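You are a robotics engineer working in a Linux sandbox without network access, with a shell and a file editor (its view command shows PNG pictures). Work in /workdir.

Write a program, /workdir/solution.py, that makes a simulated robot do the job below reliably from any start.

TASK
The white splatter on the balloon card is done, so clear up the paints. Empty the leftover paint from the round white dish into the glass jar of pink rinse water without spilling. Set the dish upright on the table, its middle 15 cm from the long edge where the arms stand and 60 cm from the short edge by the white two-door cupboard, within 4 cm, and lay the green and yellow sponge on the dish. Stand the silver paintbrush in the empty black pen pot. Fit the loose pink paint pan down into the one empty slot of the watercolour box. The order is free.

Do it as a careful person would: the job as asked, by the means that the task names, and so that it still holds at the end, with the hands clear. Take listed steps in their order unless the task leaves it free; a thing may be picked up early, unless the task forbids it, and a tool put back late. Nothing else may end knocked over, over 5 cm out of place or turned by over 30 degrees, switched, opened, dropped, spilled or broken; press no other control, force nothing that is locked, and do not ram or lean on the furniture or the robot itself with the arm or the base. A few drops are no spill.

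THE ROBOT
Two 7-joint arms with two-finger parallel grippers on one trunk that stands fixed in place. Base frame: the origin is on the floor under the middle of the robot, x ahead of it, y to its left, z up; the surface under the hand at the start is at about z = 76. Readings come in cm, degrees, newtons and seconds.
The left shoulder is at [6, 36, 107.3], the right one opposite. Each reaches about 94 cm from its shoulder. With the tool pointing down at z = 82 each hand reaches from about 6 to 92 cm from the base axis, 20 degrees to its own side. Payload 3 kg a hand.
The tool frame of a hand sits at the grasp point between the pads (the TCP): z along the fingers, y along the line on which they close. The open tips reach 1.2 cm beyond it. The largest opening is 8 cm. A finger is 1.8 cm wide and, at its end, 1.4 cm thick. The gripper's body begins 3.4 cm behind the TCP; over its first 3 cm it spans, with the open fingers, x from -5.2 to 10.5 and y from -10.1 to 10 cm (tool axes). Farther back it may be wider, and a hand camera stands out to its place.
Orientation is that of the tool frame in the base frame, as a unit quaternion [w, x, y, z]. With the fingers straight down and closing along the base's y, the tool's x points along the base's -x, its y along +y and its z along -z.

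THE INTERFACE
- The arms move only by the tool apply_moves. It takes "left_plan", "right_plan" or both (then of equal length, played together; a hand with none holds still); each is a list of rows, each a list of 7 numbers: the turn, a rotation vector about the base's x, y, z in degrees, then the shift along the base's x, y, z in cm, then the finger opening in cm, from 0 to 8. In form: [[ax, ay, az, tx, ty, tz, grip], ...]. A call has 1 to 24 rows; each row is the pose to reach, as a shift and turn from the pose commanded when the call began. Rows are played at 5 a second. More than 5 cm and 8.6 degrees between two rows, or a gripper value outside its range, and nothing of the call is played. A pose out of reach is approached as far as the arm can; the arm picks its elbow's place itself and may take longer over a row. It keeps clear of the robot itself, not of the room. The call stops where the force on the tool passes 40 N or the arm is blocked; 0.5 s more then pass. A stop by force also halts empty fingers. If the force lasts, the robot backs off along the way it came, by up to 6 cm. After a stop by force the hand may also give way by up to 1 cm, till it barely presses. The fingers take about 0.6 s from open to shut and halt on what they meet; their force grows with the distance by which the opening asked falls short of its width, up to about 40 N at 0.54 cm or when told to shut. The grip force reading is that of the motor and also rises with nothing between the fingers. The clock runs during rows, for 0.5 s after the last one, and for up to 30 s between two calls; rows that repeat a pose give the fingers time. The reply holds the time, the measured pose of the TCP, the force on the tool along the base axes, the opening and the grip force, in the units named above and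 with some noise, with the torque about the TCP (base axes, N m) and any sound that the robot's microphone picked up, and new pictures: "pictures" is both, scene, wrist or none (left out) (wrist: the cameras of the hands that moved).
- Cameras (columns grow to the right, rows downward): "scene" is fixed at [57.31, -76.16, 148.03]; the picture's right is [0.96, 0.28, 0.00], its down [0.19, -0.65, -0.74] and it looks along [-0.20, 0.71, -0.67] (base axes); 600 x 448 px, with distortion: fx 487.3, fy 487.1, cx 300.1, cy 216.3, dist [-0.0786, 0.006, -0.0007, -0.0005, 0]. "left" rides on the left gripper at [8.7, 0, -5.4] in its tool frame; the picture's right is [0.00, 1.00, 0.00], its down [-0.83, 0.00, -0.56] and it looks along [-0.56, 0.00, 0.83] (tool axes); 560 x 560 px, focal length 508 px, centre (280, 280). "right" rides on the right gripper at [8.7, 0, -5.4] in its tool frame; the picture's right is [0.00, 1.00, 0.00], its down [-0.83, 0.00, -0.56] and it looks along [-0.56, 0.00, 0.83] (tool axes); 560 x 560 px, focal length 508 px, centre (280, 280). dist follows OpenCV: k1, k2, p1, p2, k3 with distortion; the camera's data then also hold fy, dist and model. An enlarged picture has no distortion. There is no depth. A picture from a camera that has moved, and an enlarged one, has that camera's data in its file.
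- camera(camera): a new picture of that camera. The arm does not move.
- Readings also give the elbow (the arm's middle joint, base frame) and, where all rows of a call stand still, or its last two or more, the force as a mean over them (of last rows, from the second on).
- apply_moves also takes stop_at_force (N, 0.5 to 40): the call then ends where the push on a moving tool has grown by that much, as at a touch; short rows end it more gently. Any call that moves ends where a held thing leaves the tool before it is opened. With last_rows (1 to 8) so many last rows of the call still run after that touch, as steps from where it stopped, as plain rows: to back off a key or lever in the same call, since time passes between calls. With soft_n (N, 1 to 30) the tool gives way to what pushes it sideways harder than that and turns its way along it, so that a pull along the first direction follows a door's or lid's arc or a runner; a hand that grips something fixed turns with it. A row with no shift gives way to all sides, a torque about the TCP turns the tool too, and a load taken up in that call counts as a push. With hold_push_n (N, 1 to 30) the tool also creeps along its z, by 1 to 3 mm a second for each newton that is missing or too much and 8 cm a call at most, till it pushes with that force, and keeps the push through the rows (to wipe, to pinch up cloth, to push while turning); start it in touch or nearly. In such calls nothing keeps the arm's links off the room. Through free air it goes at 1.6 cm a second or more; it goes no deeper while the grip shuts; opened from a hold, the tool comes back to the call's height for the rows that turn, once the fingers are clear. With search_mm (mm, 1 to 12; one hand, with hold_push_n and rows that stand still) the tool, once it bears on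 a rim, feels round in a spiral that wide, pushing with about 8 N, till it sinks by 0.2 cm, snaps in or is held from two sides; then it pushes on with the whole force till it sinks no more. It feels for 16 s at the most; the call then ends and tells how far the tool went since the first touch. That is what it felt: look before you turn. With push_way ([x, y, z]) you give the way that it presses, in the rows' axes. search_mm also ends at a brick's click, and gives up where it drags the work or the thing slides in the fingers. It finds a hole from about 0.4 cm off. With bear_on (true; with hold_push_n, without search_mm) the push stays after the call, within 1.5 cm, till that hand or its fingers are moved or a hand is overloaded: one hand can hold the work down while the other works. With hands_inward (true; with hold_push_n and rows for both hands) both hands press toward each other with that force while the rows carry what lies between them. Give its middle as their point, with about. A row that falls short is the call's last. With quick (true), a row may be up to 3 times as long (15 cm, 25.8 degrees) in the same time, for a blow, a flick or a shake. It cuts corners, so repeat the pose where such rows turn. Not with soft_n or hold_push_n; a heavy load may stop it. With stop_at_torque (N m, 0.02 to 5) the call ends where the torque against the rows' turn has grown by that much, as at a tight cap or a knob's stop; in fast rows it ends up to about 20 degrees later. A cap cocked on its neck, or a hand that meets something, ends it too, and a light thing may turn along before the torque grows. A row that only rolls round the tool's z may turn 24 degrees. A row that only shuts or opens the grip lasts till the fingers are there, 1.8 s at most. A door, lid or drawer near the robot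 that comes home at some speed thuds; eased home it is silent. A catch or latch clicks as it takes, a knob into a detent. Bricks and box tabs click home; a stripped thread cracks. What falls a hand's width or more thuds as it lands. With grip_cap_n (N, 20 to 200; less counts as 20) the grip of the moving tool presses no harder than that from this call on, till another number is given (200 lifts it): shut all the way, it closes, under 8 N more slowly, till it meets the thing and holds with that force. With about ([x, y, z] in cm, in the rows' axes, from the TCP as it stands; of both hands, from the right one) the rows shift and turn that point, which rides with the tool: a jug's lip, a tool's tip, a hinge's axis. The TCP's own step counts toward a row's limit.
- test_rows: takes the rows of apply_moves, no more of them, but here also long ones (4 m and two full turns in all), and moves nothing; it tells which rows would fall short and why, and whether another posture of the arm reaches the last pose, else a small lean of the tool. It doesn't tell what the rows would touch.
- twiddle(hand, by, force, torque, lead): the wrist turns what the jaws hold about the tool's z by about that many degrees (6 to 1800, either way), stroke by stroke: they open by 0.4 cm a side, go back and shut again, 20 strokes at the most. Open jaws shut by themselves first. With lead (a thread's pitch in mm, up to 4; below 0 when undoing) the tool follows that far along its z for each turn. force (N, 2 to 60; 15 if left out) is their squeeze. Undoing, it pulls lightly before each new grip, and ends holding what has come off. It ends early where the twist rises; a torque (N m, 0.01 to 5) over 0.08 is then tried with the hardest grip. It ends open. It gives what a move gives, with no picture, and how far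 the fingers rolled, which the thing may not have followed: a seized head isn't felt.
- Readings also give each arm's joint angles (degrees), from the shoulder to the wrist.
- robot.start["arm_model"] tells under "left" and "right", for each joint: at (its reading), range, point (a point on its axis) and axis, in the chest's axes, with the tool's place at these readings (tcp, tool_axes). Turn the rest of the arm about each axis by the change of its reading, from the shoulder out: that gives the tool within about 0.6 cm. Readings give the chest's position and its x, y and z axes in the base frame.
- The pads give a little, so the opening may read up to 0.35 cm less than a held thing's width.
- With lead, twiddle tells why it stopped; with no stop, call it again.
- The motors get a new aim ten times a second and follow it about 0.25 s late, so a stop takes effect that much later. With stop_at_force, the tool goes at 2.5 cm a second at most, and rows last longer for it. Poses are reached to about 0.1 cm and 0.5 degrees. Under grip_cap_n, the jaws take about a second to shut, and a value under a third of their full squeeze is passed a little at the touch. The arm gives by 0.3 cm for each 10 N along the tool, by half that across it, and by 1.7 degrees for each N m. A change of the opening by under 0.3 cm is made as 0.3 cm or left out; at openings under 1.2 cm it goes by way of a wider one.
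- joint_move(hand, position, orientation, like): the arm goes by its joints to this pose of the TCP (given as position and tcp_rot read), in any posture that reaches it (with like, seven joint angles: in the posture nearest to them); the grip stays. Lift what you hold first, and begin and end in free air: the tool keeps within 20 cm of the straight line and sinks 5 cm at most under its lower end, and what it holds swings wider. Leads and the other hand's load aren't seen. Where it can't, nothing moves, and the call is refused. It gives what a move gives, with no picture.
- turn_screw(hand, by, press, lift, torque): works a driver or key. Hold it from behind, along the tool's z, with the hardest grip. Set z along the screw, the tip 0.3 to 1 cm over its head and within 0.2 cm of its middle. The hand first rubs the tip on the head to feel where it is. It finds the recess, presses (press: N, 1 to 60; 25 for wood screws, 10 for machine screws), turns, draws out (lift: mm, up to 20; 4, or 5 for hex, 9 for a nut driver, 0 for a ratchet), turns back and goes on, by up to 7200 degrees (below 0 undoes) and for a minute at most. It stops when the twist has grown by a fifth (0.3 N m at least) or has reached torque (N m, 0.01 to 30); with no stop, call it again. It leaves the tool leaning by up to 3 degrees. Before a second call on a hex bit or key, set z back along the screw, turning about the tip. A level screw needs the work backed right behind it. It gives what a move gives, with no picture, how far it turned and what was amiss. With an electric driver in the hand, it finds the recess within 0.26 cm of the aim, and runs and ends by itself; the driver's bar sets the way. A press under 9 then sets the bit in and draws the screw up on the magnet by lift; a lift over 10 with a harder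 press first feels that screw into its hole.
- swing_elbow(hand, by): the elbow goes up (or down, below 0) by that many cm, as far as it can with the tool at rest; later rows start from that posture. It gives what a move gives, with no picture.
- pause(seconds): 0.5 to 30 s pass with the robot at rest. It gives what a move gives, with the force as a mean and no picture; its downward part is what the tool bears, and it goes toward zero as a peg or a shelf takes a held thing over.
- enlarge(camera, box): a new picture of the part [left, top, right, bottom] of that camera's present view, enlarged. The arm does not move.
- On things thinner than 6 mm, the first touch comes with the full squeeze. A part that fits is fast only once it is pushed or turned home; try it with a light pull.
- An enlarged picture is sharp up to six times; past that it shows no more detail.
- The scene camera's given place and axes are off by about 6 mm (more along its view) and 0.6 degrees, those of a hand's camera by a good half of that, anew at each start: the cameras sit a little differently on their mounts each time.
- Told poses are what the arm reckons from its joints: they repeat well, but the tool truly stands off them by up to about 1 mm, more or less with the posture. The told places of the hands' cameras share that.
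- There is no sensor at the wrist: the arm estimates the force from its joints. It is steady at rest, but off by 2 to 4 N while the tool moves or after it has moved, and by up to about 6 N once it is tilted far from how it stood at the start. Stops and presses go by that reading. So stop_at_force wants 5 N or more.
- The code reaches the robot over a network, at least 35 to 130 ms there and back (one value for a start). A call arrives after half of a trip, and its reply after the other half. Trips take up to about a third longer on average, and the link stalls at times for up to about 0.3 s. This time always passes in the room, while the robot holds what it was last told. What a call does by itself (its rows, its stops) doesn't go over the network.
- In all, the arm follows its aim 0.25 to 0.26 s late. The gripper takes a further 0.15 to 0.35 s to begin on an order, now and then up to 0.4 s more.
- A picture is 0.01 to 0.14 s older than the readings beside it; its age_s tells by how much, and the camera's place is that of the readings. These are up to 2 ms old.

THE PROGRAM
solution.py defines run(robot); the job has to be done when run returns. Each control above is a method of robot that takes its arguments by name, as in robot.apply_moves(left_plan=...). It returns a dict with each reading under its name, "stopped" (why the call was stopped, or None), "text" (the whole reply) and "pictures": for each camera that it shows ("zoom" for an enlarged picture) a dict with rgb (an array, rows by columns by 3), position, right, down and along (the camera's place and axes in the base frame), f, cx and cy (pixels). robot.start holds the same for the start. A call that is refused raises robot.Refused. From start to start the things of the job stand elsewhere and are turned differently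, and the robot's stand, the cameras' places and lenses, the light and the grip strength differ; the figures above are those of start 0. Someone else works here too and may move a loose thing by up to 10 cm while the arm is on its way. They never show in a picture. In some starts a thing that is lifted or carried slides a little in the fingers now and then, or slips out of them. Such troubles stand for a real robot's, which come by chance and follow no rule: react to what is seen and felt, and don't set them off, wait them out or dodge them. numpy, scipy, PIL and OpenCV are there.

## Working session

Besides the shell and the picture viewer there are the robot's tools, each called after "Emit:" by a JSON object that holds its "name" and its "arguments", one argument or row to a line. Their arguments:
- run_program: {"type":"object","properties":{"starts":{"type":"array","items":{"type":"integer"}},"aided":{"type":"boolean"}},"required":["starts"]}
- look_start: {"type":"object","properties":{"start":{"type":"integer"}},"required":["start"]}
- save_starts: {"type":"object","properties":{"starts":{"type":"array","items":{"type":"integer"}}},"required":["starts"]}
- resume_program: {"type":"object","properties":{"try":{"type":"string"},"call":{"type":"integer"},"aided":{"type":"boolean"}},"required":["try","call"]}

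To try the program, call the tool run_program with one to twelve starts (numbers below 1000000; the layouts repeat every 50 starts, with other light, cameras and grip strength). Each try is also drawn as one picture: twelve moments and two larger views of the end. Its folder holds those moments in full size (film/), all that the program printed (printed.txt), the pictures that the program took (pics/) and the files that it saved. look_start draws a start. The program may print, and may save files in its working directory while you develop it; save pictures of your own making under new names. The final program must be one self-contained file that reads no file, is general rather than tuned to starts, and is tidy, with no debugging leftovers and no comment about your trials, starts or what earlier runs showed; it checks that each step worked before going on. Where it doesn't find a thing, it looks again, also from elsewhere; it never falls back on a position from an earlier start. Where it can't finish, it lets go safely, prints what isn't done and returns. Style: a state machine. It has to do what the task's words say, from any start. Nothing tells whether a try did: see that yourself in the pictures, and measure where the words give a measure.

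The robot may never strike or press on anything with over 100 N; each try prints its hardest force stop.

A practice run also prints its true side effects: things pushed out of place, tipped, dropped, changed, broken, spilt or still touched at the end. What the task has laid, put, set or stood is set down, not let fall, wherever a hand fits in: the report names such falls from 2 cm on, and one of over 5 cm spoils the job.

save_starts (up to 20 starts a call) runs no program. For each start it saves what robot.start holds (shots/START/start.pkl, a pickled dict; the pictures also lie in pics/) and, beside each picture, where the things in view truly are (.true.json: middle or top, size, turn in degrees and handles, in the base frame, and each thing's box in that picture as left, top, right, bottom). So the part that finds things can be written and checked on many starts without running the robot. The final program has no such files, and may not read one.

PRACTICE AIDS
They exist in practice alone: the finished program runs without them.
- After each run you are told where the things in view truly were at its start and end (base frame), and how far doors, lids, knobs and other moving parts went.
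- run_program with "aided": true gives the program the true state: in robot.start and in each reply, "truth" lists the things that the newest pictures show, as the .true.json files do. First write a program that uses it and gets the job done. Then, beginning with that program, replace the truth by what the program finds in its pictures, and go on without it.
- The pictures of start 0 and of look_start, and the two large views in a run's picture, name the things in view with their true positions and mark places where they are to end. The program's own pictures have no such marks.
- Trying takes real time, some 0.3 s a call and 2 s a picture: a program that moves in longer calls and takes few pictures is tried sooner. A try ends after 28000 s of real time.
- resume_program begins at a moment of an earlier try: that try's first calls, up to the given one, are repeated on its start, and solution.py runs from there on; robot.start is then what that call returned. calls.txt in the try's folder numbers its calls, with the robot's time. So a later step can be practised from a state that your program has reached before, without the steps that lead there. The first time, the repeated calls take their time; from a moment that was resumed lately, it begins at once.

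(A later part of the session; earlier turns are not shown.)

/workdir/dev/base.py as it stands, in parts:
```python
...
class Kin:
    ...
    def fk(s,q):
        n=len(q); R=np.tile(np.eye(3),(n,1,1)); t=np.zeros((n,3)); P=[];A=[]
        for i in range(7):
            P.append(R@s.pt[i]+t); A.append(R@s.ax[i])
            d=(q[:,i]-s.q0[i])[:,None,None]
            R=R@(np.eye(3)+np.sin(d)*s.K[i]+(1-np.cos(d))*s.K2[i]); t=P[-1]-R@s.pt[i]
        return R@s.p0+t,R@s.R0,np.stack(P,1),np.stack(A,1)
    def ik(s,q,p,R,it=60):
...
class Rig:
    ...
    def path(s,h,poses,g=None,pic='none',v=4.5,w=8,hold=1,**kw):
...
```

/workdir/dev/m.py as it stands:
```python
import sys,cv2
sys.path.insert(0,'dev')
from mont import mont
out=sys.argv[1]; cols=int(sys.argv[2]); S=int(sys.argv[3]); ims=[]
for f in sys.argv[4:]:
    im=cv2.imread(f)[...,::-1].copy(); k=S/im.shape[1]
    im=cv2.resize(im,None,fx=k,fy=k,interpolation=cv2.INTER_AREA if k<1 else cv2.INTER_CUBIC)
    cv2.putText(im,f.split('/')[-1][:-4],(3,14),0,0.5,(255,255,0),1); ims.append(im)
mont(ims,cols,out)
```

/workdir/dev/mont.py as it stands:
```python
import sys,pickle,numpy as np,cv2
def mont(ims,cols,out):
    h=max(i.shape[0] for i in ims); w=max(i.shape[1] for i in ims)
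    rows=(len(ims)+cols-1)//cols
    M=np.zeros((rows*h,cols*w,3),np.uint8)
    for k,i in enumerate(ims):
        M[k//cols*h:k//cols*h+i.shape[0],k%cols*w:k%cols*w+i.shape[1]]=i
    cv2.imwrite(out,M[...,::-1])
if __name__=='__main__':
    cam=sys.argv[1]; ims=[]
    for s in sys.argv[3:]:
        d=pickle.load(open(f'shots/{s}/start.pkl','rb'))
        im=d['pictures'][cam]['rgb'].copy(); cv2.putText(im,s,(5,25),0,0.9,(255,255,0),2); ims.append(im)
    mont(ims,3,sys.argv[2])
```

Emit:
{"name": "run_program", "arguments": {
  "starts": [12],
  "aided": true
}}

```text
start 12: the program ran to its end; ended at 33 s after 14 calls; force stops 0; side effects: none; picture: runs/011_start12/film.png
truly, at the start (base frame, cm): rose paint pan middle [51.5, -28.5, 76.6], turned 2.0 degrees; slot of the rose pan in the watercolour box top [73.6, 0.0, 76.8], turned -60.0 degrees; mixing dish middle [25.1, 2.2, 77.4], turned -21.0 degrees; rinsing jar middle [22.7, 23.7, 81.0], turned -37.0 degrees; craft table top [62.0, -15.0, 76.0], turned -90.0 degrees; round paintbrush middle [62.6, -15.2, 77.7], turned 90.0 degrees; pen pot top [51.7, 31.7, 76.4], turned 161.0 degrees; sponge middle [32.7, -19.3, 77.6]; pen pot middle [51.7, 31.7, 80.9], turned 161.0 degrees; cobalt paint pan middle [55.4, 14.9, 77.3], turned -60.0 degrees; ochre paint pan middle [51.7, 12.8, 77.3], turned -60.0 degrees; olive paint pan middle [59.0, 17.0, 77.3], turned -60.0 degrees; balloon card middle [59.6, -13.8, 76.0], turned -90.0 degrees; berry ink pad lid middle [78.8, -24.5, 77.3], turned -95.0 degrees; crimson paint pan middle [62.7, 19.0, 77.3], turned -60.0 degrees; berry ink pad middle [78.8, -24.5, 76.8], turned -95.0 degrees
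truly, at the end (base frame, cm): rose paint pan middle [51.5, -28.5, 76.6], turned 2.0 degrees; mixing dish middle [25.1, 2.2, 77.4], turned -21.0 degrees; rinsing jar middle [22.7, 23.7, 81.0], turned -37.0 degrees; craft table top [62.0, -15.0, 76.0], turned -90.0 degrees; round paintbrush middle [62.6, -15.2, 77.7], turned 90.0 degrees; pen pot top [51.7, 31.7, 76.4], turned 161.0 degrees; balloon card middle [59.6, -13.8, 76.0], turned -90.0 degrees; white paint pan middle [62.6, -6.3, 77.4], turned -60.0 degrees; berry ink pad lid middle [78.8, -24.5, 77.3], turned -95.0 degrees; berry ink pad middle [78.8, -24.5, 76.8], turned -95.0 degrees; blank card middle [59.5, -48.5, 76.2], turned -92.0 degrees; lagoon ink pad lid middle [79.2, -35.0, 77.3], turned -87.0 degrees; indigo paint pan middle [63.5, 0.6, 77.4], turned -60.0 degrees; lagoon ink pad middle [79.2, -35.0, 76.8], turned -87.0 degrees; sepia paint pan middle [57.1, 3.3, 77.4], turned -60.0 degrees; mint paint pan middle [67.2, 2.7, 77.4], turned -60.0 degrees
, 124.6, -2.7, 89.0, 25.7] stop None
 t 29.1 p [44.94, -20.0, 109.99] F [3.1, 1.8, 2.4] gap 7.99 0.1 q [18.6, -38.8, 5.7, 169.1, 5.4, 4.8, -0.7] stop None
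 t 31.3 p [55.0, -24.99, 110.0] F [-1.0, 1.0, 0.2] gap 7.99 0.1 q [73.7, -41.0, -65.8, 142.6, 4.6, 33.6, -66.8] stop None
 t 32.9 p [54.97, -25.03, 109.96] F [1.1, 1.0, 2.5] gap 7.99 0.0 q [89.4, -46.4, -78.5, 126.9, -0.4, 60.9, -85.8] stop None
{'name': 'mixing dish', 'centre': [25.1, 2.2, 77.4], 'size': [8.6, 8.4, 2.7], 'yaw': -21.0, 'tilt': 0, 'foot_top_z': [76.0, 78.7]}
{'name': 'rinsing jar', 'centre': [22.7, 23.7, 81.0], 'size': [8.6, 8.6, 10.0], 'yaw': -37.0, 'tilt': 0, 'foot_top_z': [76.0, 86.0]}
{'name': 'craft table', 'top': [62.0, -15.0, 76.0], 'size': [160.0, 82.0], 'yaw': -90.0}
{'name': 'round paintbrush', 'centre': [62.6, -15.2, 77.7], 'size': [21.3, 1.1, 1.1], 'yaw': 90.0, 'tilt': 10, 'foot_top_z': [75.6, 79.8]}
{'name': 'sponge', 'centre': [32.7, -19.3, 77.6], 'corners': [[37.9, -20.9, 78.9], [36.1, -15.1, 77.7], [27.5, -17.7, 76.3], [29.3, -23.5, 77.7]], 'top_z': 79.2}
{'name': 'pen pot', 'top': [51.7, 31.7, 76.4], 'size': [5.5, 5.5], 'yaw': 161.0}
{'name': 'pen pot', 'centre': [51.7, 31.7, 80.9], 'size': [8.0, 8.0, 9.8], 'yaw': 161.0, 'tilt': 0, 'foot_top_z': [76.0, 85.8]}
{'name': 'watercolour box lid', 'centre': [57.0, 53.5, 76.7], 'size': [28.3, 17.5, 1.4], 'yaw': -87.0, 'tilt': 0, 'foot_top_z': [76.0, 77.4]}
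{'name': 'large wash brush', 'centre': [76.3, 56.6, 86.3], 'size': [22.3, 1.6, 1.5], 'yaw': -74.0, 'tilt': 61, 'foot_top_z': [76.3, 96.3]}
{'name': 'fine detail brush', 'centre': [73.7, 60.7, 84.8], 'size': [18.8, 0.8, 0.8], 'yaw': 107.0, 'tilt': 59, 'foot_top_z': [76.5, 93.0]}
{'name': 'brush pot', 'centre': [75.0, 59.0, 81.2], 'size': [8.2, 8.2, 10.5], 'yaw': -90.0, 'tilt': 0, 'foot_top_z': [76.0, 86.5]}
{'name': 'balloon card', 'centre': [59.6, -13.8, 76.0], 'size': [10.5, 14.8, 0.1], 'yaw': -90.0, 'tilt': 0, 'foot_top_z': [76.0, 76.1]}
{'name': 'berry ink pad lid', 'centre': [78.8, -24.5, 77.3], 'size': [8.6, 5.8, 1.2], 'yaw': -95.0, 'tilt': 0, 'foot_top_z': [76.7, 77.9]}
{'name': 'berry ink pad', 'centre': [78.8, -24.5, 76.8], 'size': [8.6, 5.8, 1.5], 'yaw': -95.0, 'tilt': 0, 'foot_top_z': [76.0, 77.5]}
{'name': 'blank card', 'centre': [59.5, -48.5, 76.2], 'size': [10.5, 14.8, 0.0], 'yaw': -92.0, 'tilt': 0, 'foot_top_z': [76.2, 76.2]}
{'name': 'lagoon ink pad lid', 'centre': [79.2, -35.0, 77.3], 'size': [8.6, 5.8, 1.2], 'yaw': -87.0, 'tilt': 0, 'foot_top_z': [76.7, 77.9]}
```

```bash
cd /workdir; R=runs/011_start12; P=$R/pics; python3 dev/m.py view/a.png 4 480 $(ls $P/*[lt].png | grep -v 000_)
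```

```text
(no output)
```

View /workdir/view/a.png

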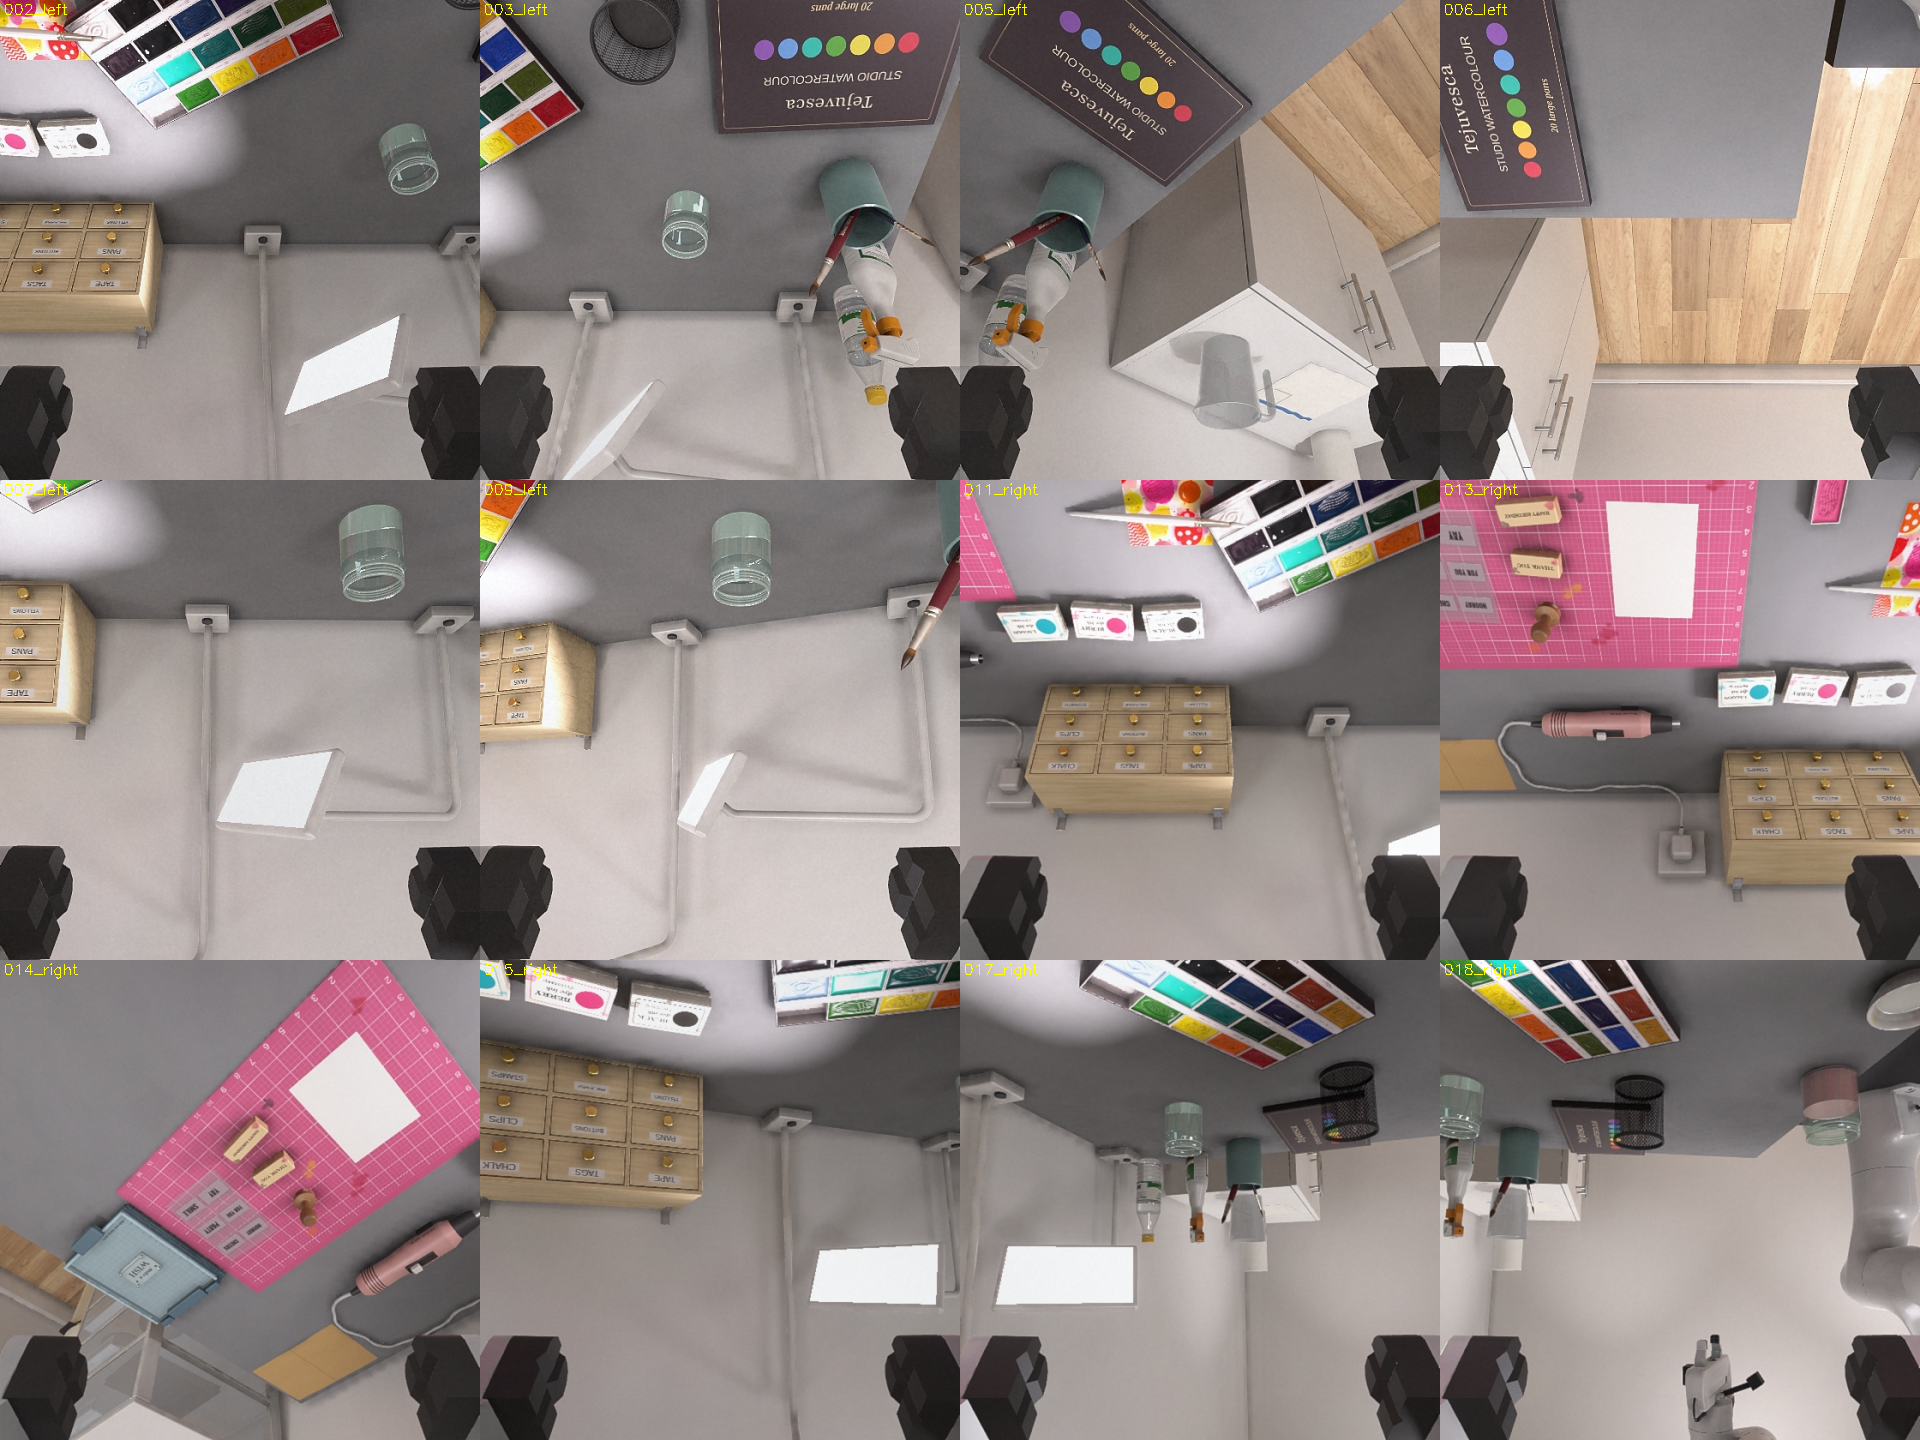

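```bash
cd /workdir; cat > dev/tri.py <<'E'
import json,numpy as np,pickle,cv2
def ray(c,u,v):
    if 'dist' in c and c['dist'] is not None:
        K=np.array([[c['f'],0,c['cx']],[0,c['fy'],c['cy']],[0,0,1]]); x,y=cv2.undistortPoints(np.array([[[u,v]]],float),K,np.array(c['dist']))[0,0]
    else: x,y=(u-c['cx'])/c['f'],(v-c['cy'])/c['f']
    d=np.array(c['along'])+x*np.array(c['right'])+y*np.array(c['down']); return np.array(c['position']),d/np.linalg.norm(d)
def tri(rs):
    A=sum(np.eye(3)-np.outer(d,d) for p,d in rs); b=sum((np.eye(3)-np.outer(d,d))@p for p,d in rs); x=np.linalg.solve(A,b)
    return x.round(1),[round(float(np.linalg.norm(np.cross(x-p,d))),1) for p,d in rs]
if __name__=='__main__':
    N=['002_left','003_left','005_left','006_left','007_left','009_left','011_right','013_right','014_right','015_right','017_right','018_right']
    def m(x,y):
        c=json.load(open(f'runs/011_start12/pics/{N[y//480*4+x//480]}.json')); p,d=ray(c,x%480*560/480,y%480*560/480); return p-[18,70,0],d
    def onz(x,y,z):
        p,d=m(x,y); return (p+d*(z-p[2])/d[2]).round(1)
    print('panel',tri([m(245,763),m(820,1250),m(1006,1246)]),tri([m(343,748),m(940,1243),m(1136,1246)]),tri([m(315,838),m(938,1305),m(1136,1305)]),tri([m(216,825),m(810,1302),m(995,1305)]))
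    print('clear jar top',tri([m(410,172),m(685,238),m(373,585),m(741,588)]))
    print('drawers',onz(1052,685,76),onz(1229,684,76),tri([m(1232,772),m(153,293)]))
    print('lamp base',onz(262,240,78),onz(797,306,78),'elbow',tri([m(200,955),m(670,945)]))
    print('spray',tri([m(880,335),m(1030,335),m(1196,1225)]))
    print('mat',onz(1743,662,76),onz(1015,600,76),'stamp',tri([m(1543,632),m(308,1213)]),'gun',onz(1678,723,78), 'ink',onz(1172,622,78))
    print('corner',onz(1797,217,76))
    def s(n,x,y):
        c=json.load(open(f'shots/{n}/pics/000_scene.json')); p,d=ray(c,x%600,y%448)
        t=[t for t in json.load(open(f'shots/{n}/pics/000_scene.true.json'))['things'] if t['name']=='craft table'][0]['top']
        return p-[t[0]-44,t[1]+85,0],d
    print('tall lamp',tri([s(4,1135,497),s(6,523,1010),s(8,1336,921),s(10,648,38),s(11,1300,48),s(7,665,913)]))
E
python3 dev/tri.py
python3 - <<'E'
import pickle,numpy as np
for s in range(30):
    d=pickle.load(open(f'/workdir/shots/{s}/start.pkl','rb')); P=d['pictures']
    print(s,d['left_position'],d['right_position'],P['scene']['position'],P['scene']['f'],P['left']['f'],P['right']['f'],P['left']['rgb'].shape,d['chest position'],d['arm_model']['left']['point'][0])
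E
```

```text
panel (array([ 86.8, -48.9, 101.6]), [0.3, 0.2, 0.3]) (array([ 69.9, -37.4, 101.3]), [0.3, 0.4, 0.2]) (array([ 67.4, -41.6, 111.1]), [0.4, 0.5, 0.2]) (array([ 83.7, -53.3, 110.8]), [0.0, 0.1, 0.1])
clear jar top (array([ 61.6, -35.3,  83.4]), [0.5, 0.1, 0.4, 0.2])
drawers [  77.4 -106.8   76. ] [ 77.1 -74.8  76. ] (array([ 82.3, -74.5,  91. ]), [0.1, 0.1])
lamp base [ 84.8 -55.5  78. ] [ 84.8 -15.5  78. ] elbow (array([ 87.5, -55.7, 130.2]), [0.3, 0.3])
spray (array([70.1, -6.9, 93.9]), [0.6, 0.6, 0.1])
mat [  57.  -105.7   76. ] [  58.3 -107.    76. ] stamp (array([  37.8, -126.6,   97.2]), [0.2, 0.2]) gun [  68.  -115.5   78. ] ink [ 60.7 -84.1  78. ]
corner [ 0.2 -0.8 76. ]
tall lamp (array([ 62.1, -68. , 127.7]), [1.3, 1.4, 1.3, 1.3, 0.6, 1.8])
0 [50.45, 13.07, 118.53] [59.79, -33.47, 121.79] [ 57.31 -76.16 148.03] 487.3 507.9 507.9 (560, 560, 3) [-0.01, -0.01, 107.3] [6.0, 36.0, 0.0]
1 [49.13, 17.86, 119.44] [48.87, -16.97, 115.29] [ 28.13  85.56 142.17] 457.7 507.9 507.9 (560, 560, 3) [-0.01, -0.0, 107.3] [6.0, 36.0, 0.0]
2 [46.41, 25.6, 122.36] [56.62, -20.44, 123.55] [ 18.37  70.79 158.66] 568.9 507.9 507.9 (560, 560, 3) [0.01, 0.0, 107.31] [6.0, 36.0, 0.0]
3 [49.31, 18.49, 116.85] [48.01, -20.34, 117.53] [  6.13  62.42 148.08] 457.3 507.9 507.9 (560, 560, 3) [0.01, -0.01, 107.29] [6.0, 36.0, 0.0]
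4 [58.15, 35.3, 117.1] [63.4, -16.17, 113.91] [  64.89 -101.45  163.18] 568.9 507.9 507.9 (560, 560, 3) [0.0, -0.01, 107.3] [6.0, 36.0, 0.0]
5 [54.72, 23.3, 118.68] [59.99, -19.33, 114.8] [ 22.98  57.55 161.45] 568.9 507.9 507.9 (560, 560, 3) [0.0, 0.01, 107.3] [6.0, 36.0, 0.0]
6 [56.58, 19.18, 115.42] [44.68, -30.7, 115.31] [ 89.75 -97.81 173.4 ] 568.9 507.9 507.9 (560, 560, 3) [0.02, 0.01, 107.3] [6.0, 36.0, 0.0]
7 [58.77, 7.96, 121.04] [52.45, -31.74, 115.51] [ 31.29  63.64 144.33] 456.9 507.9 507.9 (560, 560, 3) [0.01, -0.02, 107.31] [6.0, 36.0, 0.0]
8 [49.77, 25.97, 118.34] [45.9, -23.07, 122.85] [ 16.41  75.2  150.58] 423.1 507.9 507.9 (560, 560, 3) [0.01, -0.0, 107.3] [6.0, 36.0, 0.0]
9 [55.77, 27.73, 117.68] [53.23, -17.8, 116.3] [ 42.65  79.2  143.95] 442.4 507.9 507.9 (560, 560, 3) [0.01, -0.01, 107.31] [6.0, 36.0, 0.0]
10 [48.76, 34.93, 120.91] [48.06, -6.54, 123.21] [ 25.41  82.98 146.4 ] 460.5 507.9 507.9 (560, 560, 3) [-0.0, 0.0, 107.31] [6.0, 36.0, 0.0]
11 [61.98, 31.69, 120.82] [53.23, -18.49, 114.53] [ 53.39 112.71 176.11] 568.9 507.9 507.9 (560, 560, 3) [0.0, 0.01, 107.32] [6.0, 36.0, 0.0]
12 [49.61, 23.01, 114.83] [62.63, -24.7, 113.82] [ 31.14 -62.76 153.18] 462.8 507.9 507.9 (560, 560, 3) [-0.01, 0.01, 107.29] [6.0, 36.0, 0.0]
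13 [64.75, 24.3, 120.1] [58.47, -22.1, 119.68] [ 45.87  71.77 156.63] 494.8 507.9 507.9 (560, 560, 3) [0.0, -0.0, 107.31] [6.0, 36.0, 0.0]
14 [58.34, 31.54, 115.49] [46.74, -23.03, 120.44] [ 21.57 -66.   156.43] 520.7 507.9 507.9 (560, 560, 3) [0.01, -0.02, 107.3] [6.0, 36.0, 0.0]
15 [62.76, 12.83, 123.39] [45.47, -36.84, 122.84] [ 87.15 -63.41 150.09] 416.3 507.9 507.9 (560, 560, 3) [0.01, 0.01, 107.32] [6.0, 36.0, 0.0]
16 [63.38, 20.33, 115.85] [45.93, -25.65, 120.15] [ 26.77  76.24 149.84] 429.8 507.9 507.9 (560, 560, 3) [-0.0, -0.0, 107.31] [6.0, 36.0, 0.0]
17 [62.4, 17.27, 116.1] [56.93, -31.99, 114.24] [ 25.87  72.14 145.64] 456.8 507.9 507.9 (560, 560, 3) [-0.01, -0.0, 107.3] [6.0, 36.0, 0.0]
18 [50.44, 21.08, 116.87] [60.94, -14.93, 114.51] [ 63.2  -67.09 137.51] 459.0 507.9 507.9 (560, 560, 3) [0.0, -0.01, 107.3] [6.0, 36.0, 0.0]
19 [57.18, 19.22, 119.14] [52.12, -25.86, 115.69] [ 22.51  62.93 160.88] 411.2 507.9 507.9 (560, 560, 3) [0.0, -0.01, 107.31] [6.0, 36.0, 0.0]
20 [53.88, 22.07, 120.85] [50.57, -21.04, 115.14] [ 11.48  89.5  183.08] 568.9 507.9 507.9 (560, 560, 3) [-0.0, 0.0, 107.27] [6.0, 36.0, 0.0]
21 [57.54, 21.19, 115.18] [52.59, -29.92, 116.6] [ 18.03 -75.76 141.16] 465.6 507.9 507.9 (560, 560, 3) [-0.01, -0.01, 107.3] [6.0, 36.0, 0.0]
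22 [58.12, 28.72, 117.83] [57.94, -30.67, 122.05] [ 20.32  83.36 147.16] 397.3 507.9 507.9 (560, 560, 3) [0.0, 0.0, 107.3] [6.0, 36.0, 0.0]
23 [45.75, 24.48, 116.77] [63.76, -9.31, 119.23] [ 49.75 -59.44 157.12] 467.7 507.9 507.9 (560, 560, 3) [-0.0, -0.0, 107.3] [6.0, 36.0, 0.0]
24 [67.31, 18.88, 118.99] [52.56, -35.23, 121.25] [ 15.97 -77.06 151.26] 487.2 507.9 507.9 (560, 560, 3) [0.0, -0.0, 107.3] [6.0, 36.0, 0.0]
25 [51.58, 18.02, 122.29] [56.84, -29.85, 117.83] [ 36.6  -78.28 139.67] 468.3 507.9 507.9 (560, 560, 3) [-0.02, 0.02, 107.32] [6.0, 36.0, 0.0]
26 [46.76, 27.18, 123.55] [54.74, -27.32, 123.48] [ 29.95 -72.4  153.01] 449.2 507.9 507.9 (560, 560, 3) [0.0, -0.0, 107.29] [6.0, 36.0, 0.0]
27 [60.99, 30.9, 120.08] [48.01, -22.7, 119.39] [ 89.03 -20.03 170.44] 445.4 507.9 507.9 (560, 560, 3) [0.02, 0.0, 107.29] [6.0, 36.0, 0.0]
28 [50.32, 11.95, 114.88] [58.43, -31.92, 120.43] [ 26.52 -76.99 151.74] 520.0 507.9 507.9 (560, 560, 3) [0.01, 0.0, 107.3] [6.0, 36.0, 0.0]
29 [52.36, 16.93, 118.2] [51.41, -23.26, 121.33] [ 88.6  -63.49 146.87] 427.7 507.9 507.9 (560, 560, 3) [0.01, 0.0, 107.31] [6.0, 36.0, 0.0]
```

```bash
cd /workdir; df -h . | tail -1; du -sh runs; python3 - <<'E'
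import sys,pickle,numpy as np
sys.path.insert(0,'dev')
from base import *
from tri import *
st=pickle.load(open('shots/12/start.pkl','rb')); k=Kin(st['arm_model']['right'],np.array(st['chest position']))
def track(q0,q1,n=40):
    q=np.radians([q0]); p0,R0,_,_=k.fk(q); p1,R1,_,_=k.fk(np.radians([q1])); rv=Rot.from_matrix(R1[0]@R0[0].T).as_rotvec()
    for f in np.linspace(0,1,n): q,e=k.ik(q,p0+(p1-p0)*f,Rot.from_rotvec(rv*f).as_matrix()@R0,3)
    print(np.degrees(q[0]).round(1),'\n',q1,p1.round(2))
track([7.7,11.5,7.4,138.8,-39.4,43.0,-44.7],[-0.6,50.0,32.5,91.1,-47.7,25.4,-153.5])
track([7.8,3.7,8.1,139.1,-33.6,48.8,-51.2],[9.8,24.8,3.7,135.2,-49.1,35.8,-34.3])
track([58.4,26.5,9.1,116.8,-19.1,16.1,85.2],[20.8,73.1,44.9,66.3,37.3,91.4,63.5])
track([2.1,-12.5,44.3,158.8,61.3,16.5,-8.1],[-5.0,39.9,56.1,146.3,59.9,-26.8,-22.4])
track([2.6,24.1,50.7,147.3,69.4,-13.8,-22.0],[58.4,26.5,9.1,116.8,-19.1,16.1,85.2])
track([18.6,-38.8,5.7,169.1,5.4,4.8,-0.7],[73.7,-41.0,-65.8,142.6,4.6,33.6,-66.8])
def s(n,x,y):
    c=json.load(open(f'shots/{n}/pics/000_scene.json')); return ray(c,x%600,y%448)
print('pole',tri([s(0,97,183),s(4,650,667),s(6,153,1078),s(15,142,1060)]))
E
python3 - <<'E'
import pickle,cv2,sys
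sys.path.insert(0,'/workdir/dev')
from mont import mont
ims=[]
for s,(x,y) in [(4,(450,0)),(6,(450,50)),(8,(20,0)),(10,(0,0)),(11,(0,0)),(15,(450,60)),(27,(0,0)),(29,(450,0))]:
    im=pickle.load(open(f'/workdir/shots/{s}/start.pkl','rb'))['pictures']['scene']['rgb']
    ims.append(cv2.resize(im[y:y+150,x:x+150],None,fx=3,fy=3,interpolation=cv2.INTER_CUBIC))
mont(ims,4,'/workdir/view/a.png')
E
```

```text
/dev/vda        252G  1.6G   80G   2% /
81M	runs
[  -1.7   50.6   33.9   90.9  -49.5   26.1 -152.6] 
 [-0.6, 50.0, 32.5, 91.1, -47.7, 25.4, -153.5] [[ 7.330e+01 -7.000e-02  8.672e+01]]
[ 10.   24.8   3.6 135.2 -49.   35.8 -34.3] 
 [9.8, 24.8, 3.7, 135.2, -49.1, 35.8, -34.3] [[ 51.55 -28.37  77.47]]
[19.6 74.3 47.3 66.5 34.9 90.5 64.4] 
 [20.8, 73.1, 44.9, 66.3, 37.3, 91.4, 63.5] [[35.39 25.84 91.41]]
[ -7.6  43.2  59.1 145.1  63.5 -29.6 -27.8] 
 [-5.0, 39.9, 56.1, 146.3, 59.9, -26.8, -22.4] [[38.5  -4.12 78.56]]
[ 95.   29.1 -25.5 116.2  26.7  17.2  52.6] 
 [58.4, 26.5, 9.1, 116.8, -19.1, 16.1, 85.2] [[30.53 25.9  90.1 ]]
[ 73.8 -41.1 -65.9 142.6   4.4  33.6 -66.6] 
 [73.7, -41.0, -65.8, 142.6, 4.6, 33.6, -66.8] [[ 54.96 -24.96 109.95]]
pole (array([-14. ,  -2.8,  76.8]), [0.1, 1.8, 1.3, 0.6])
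```

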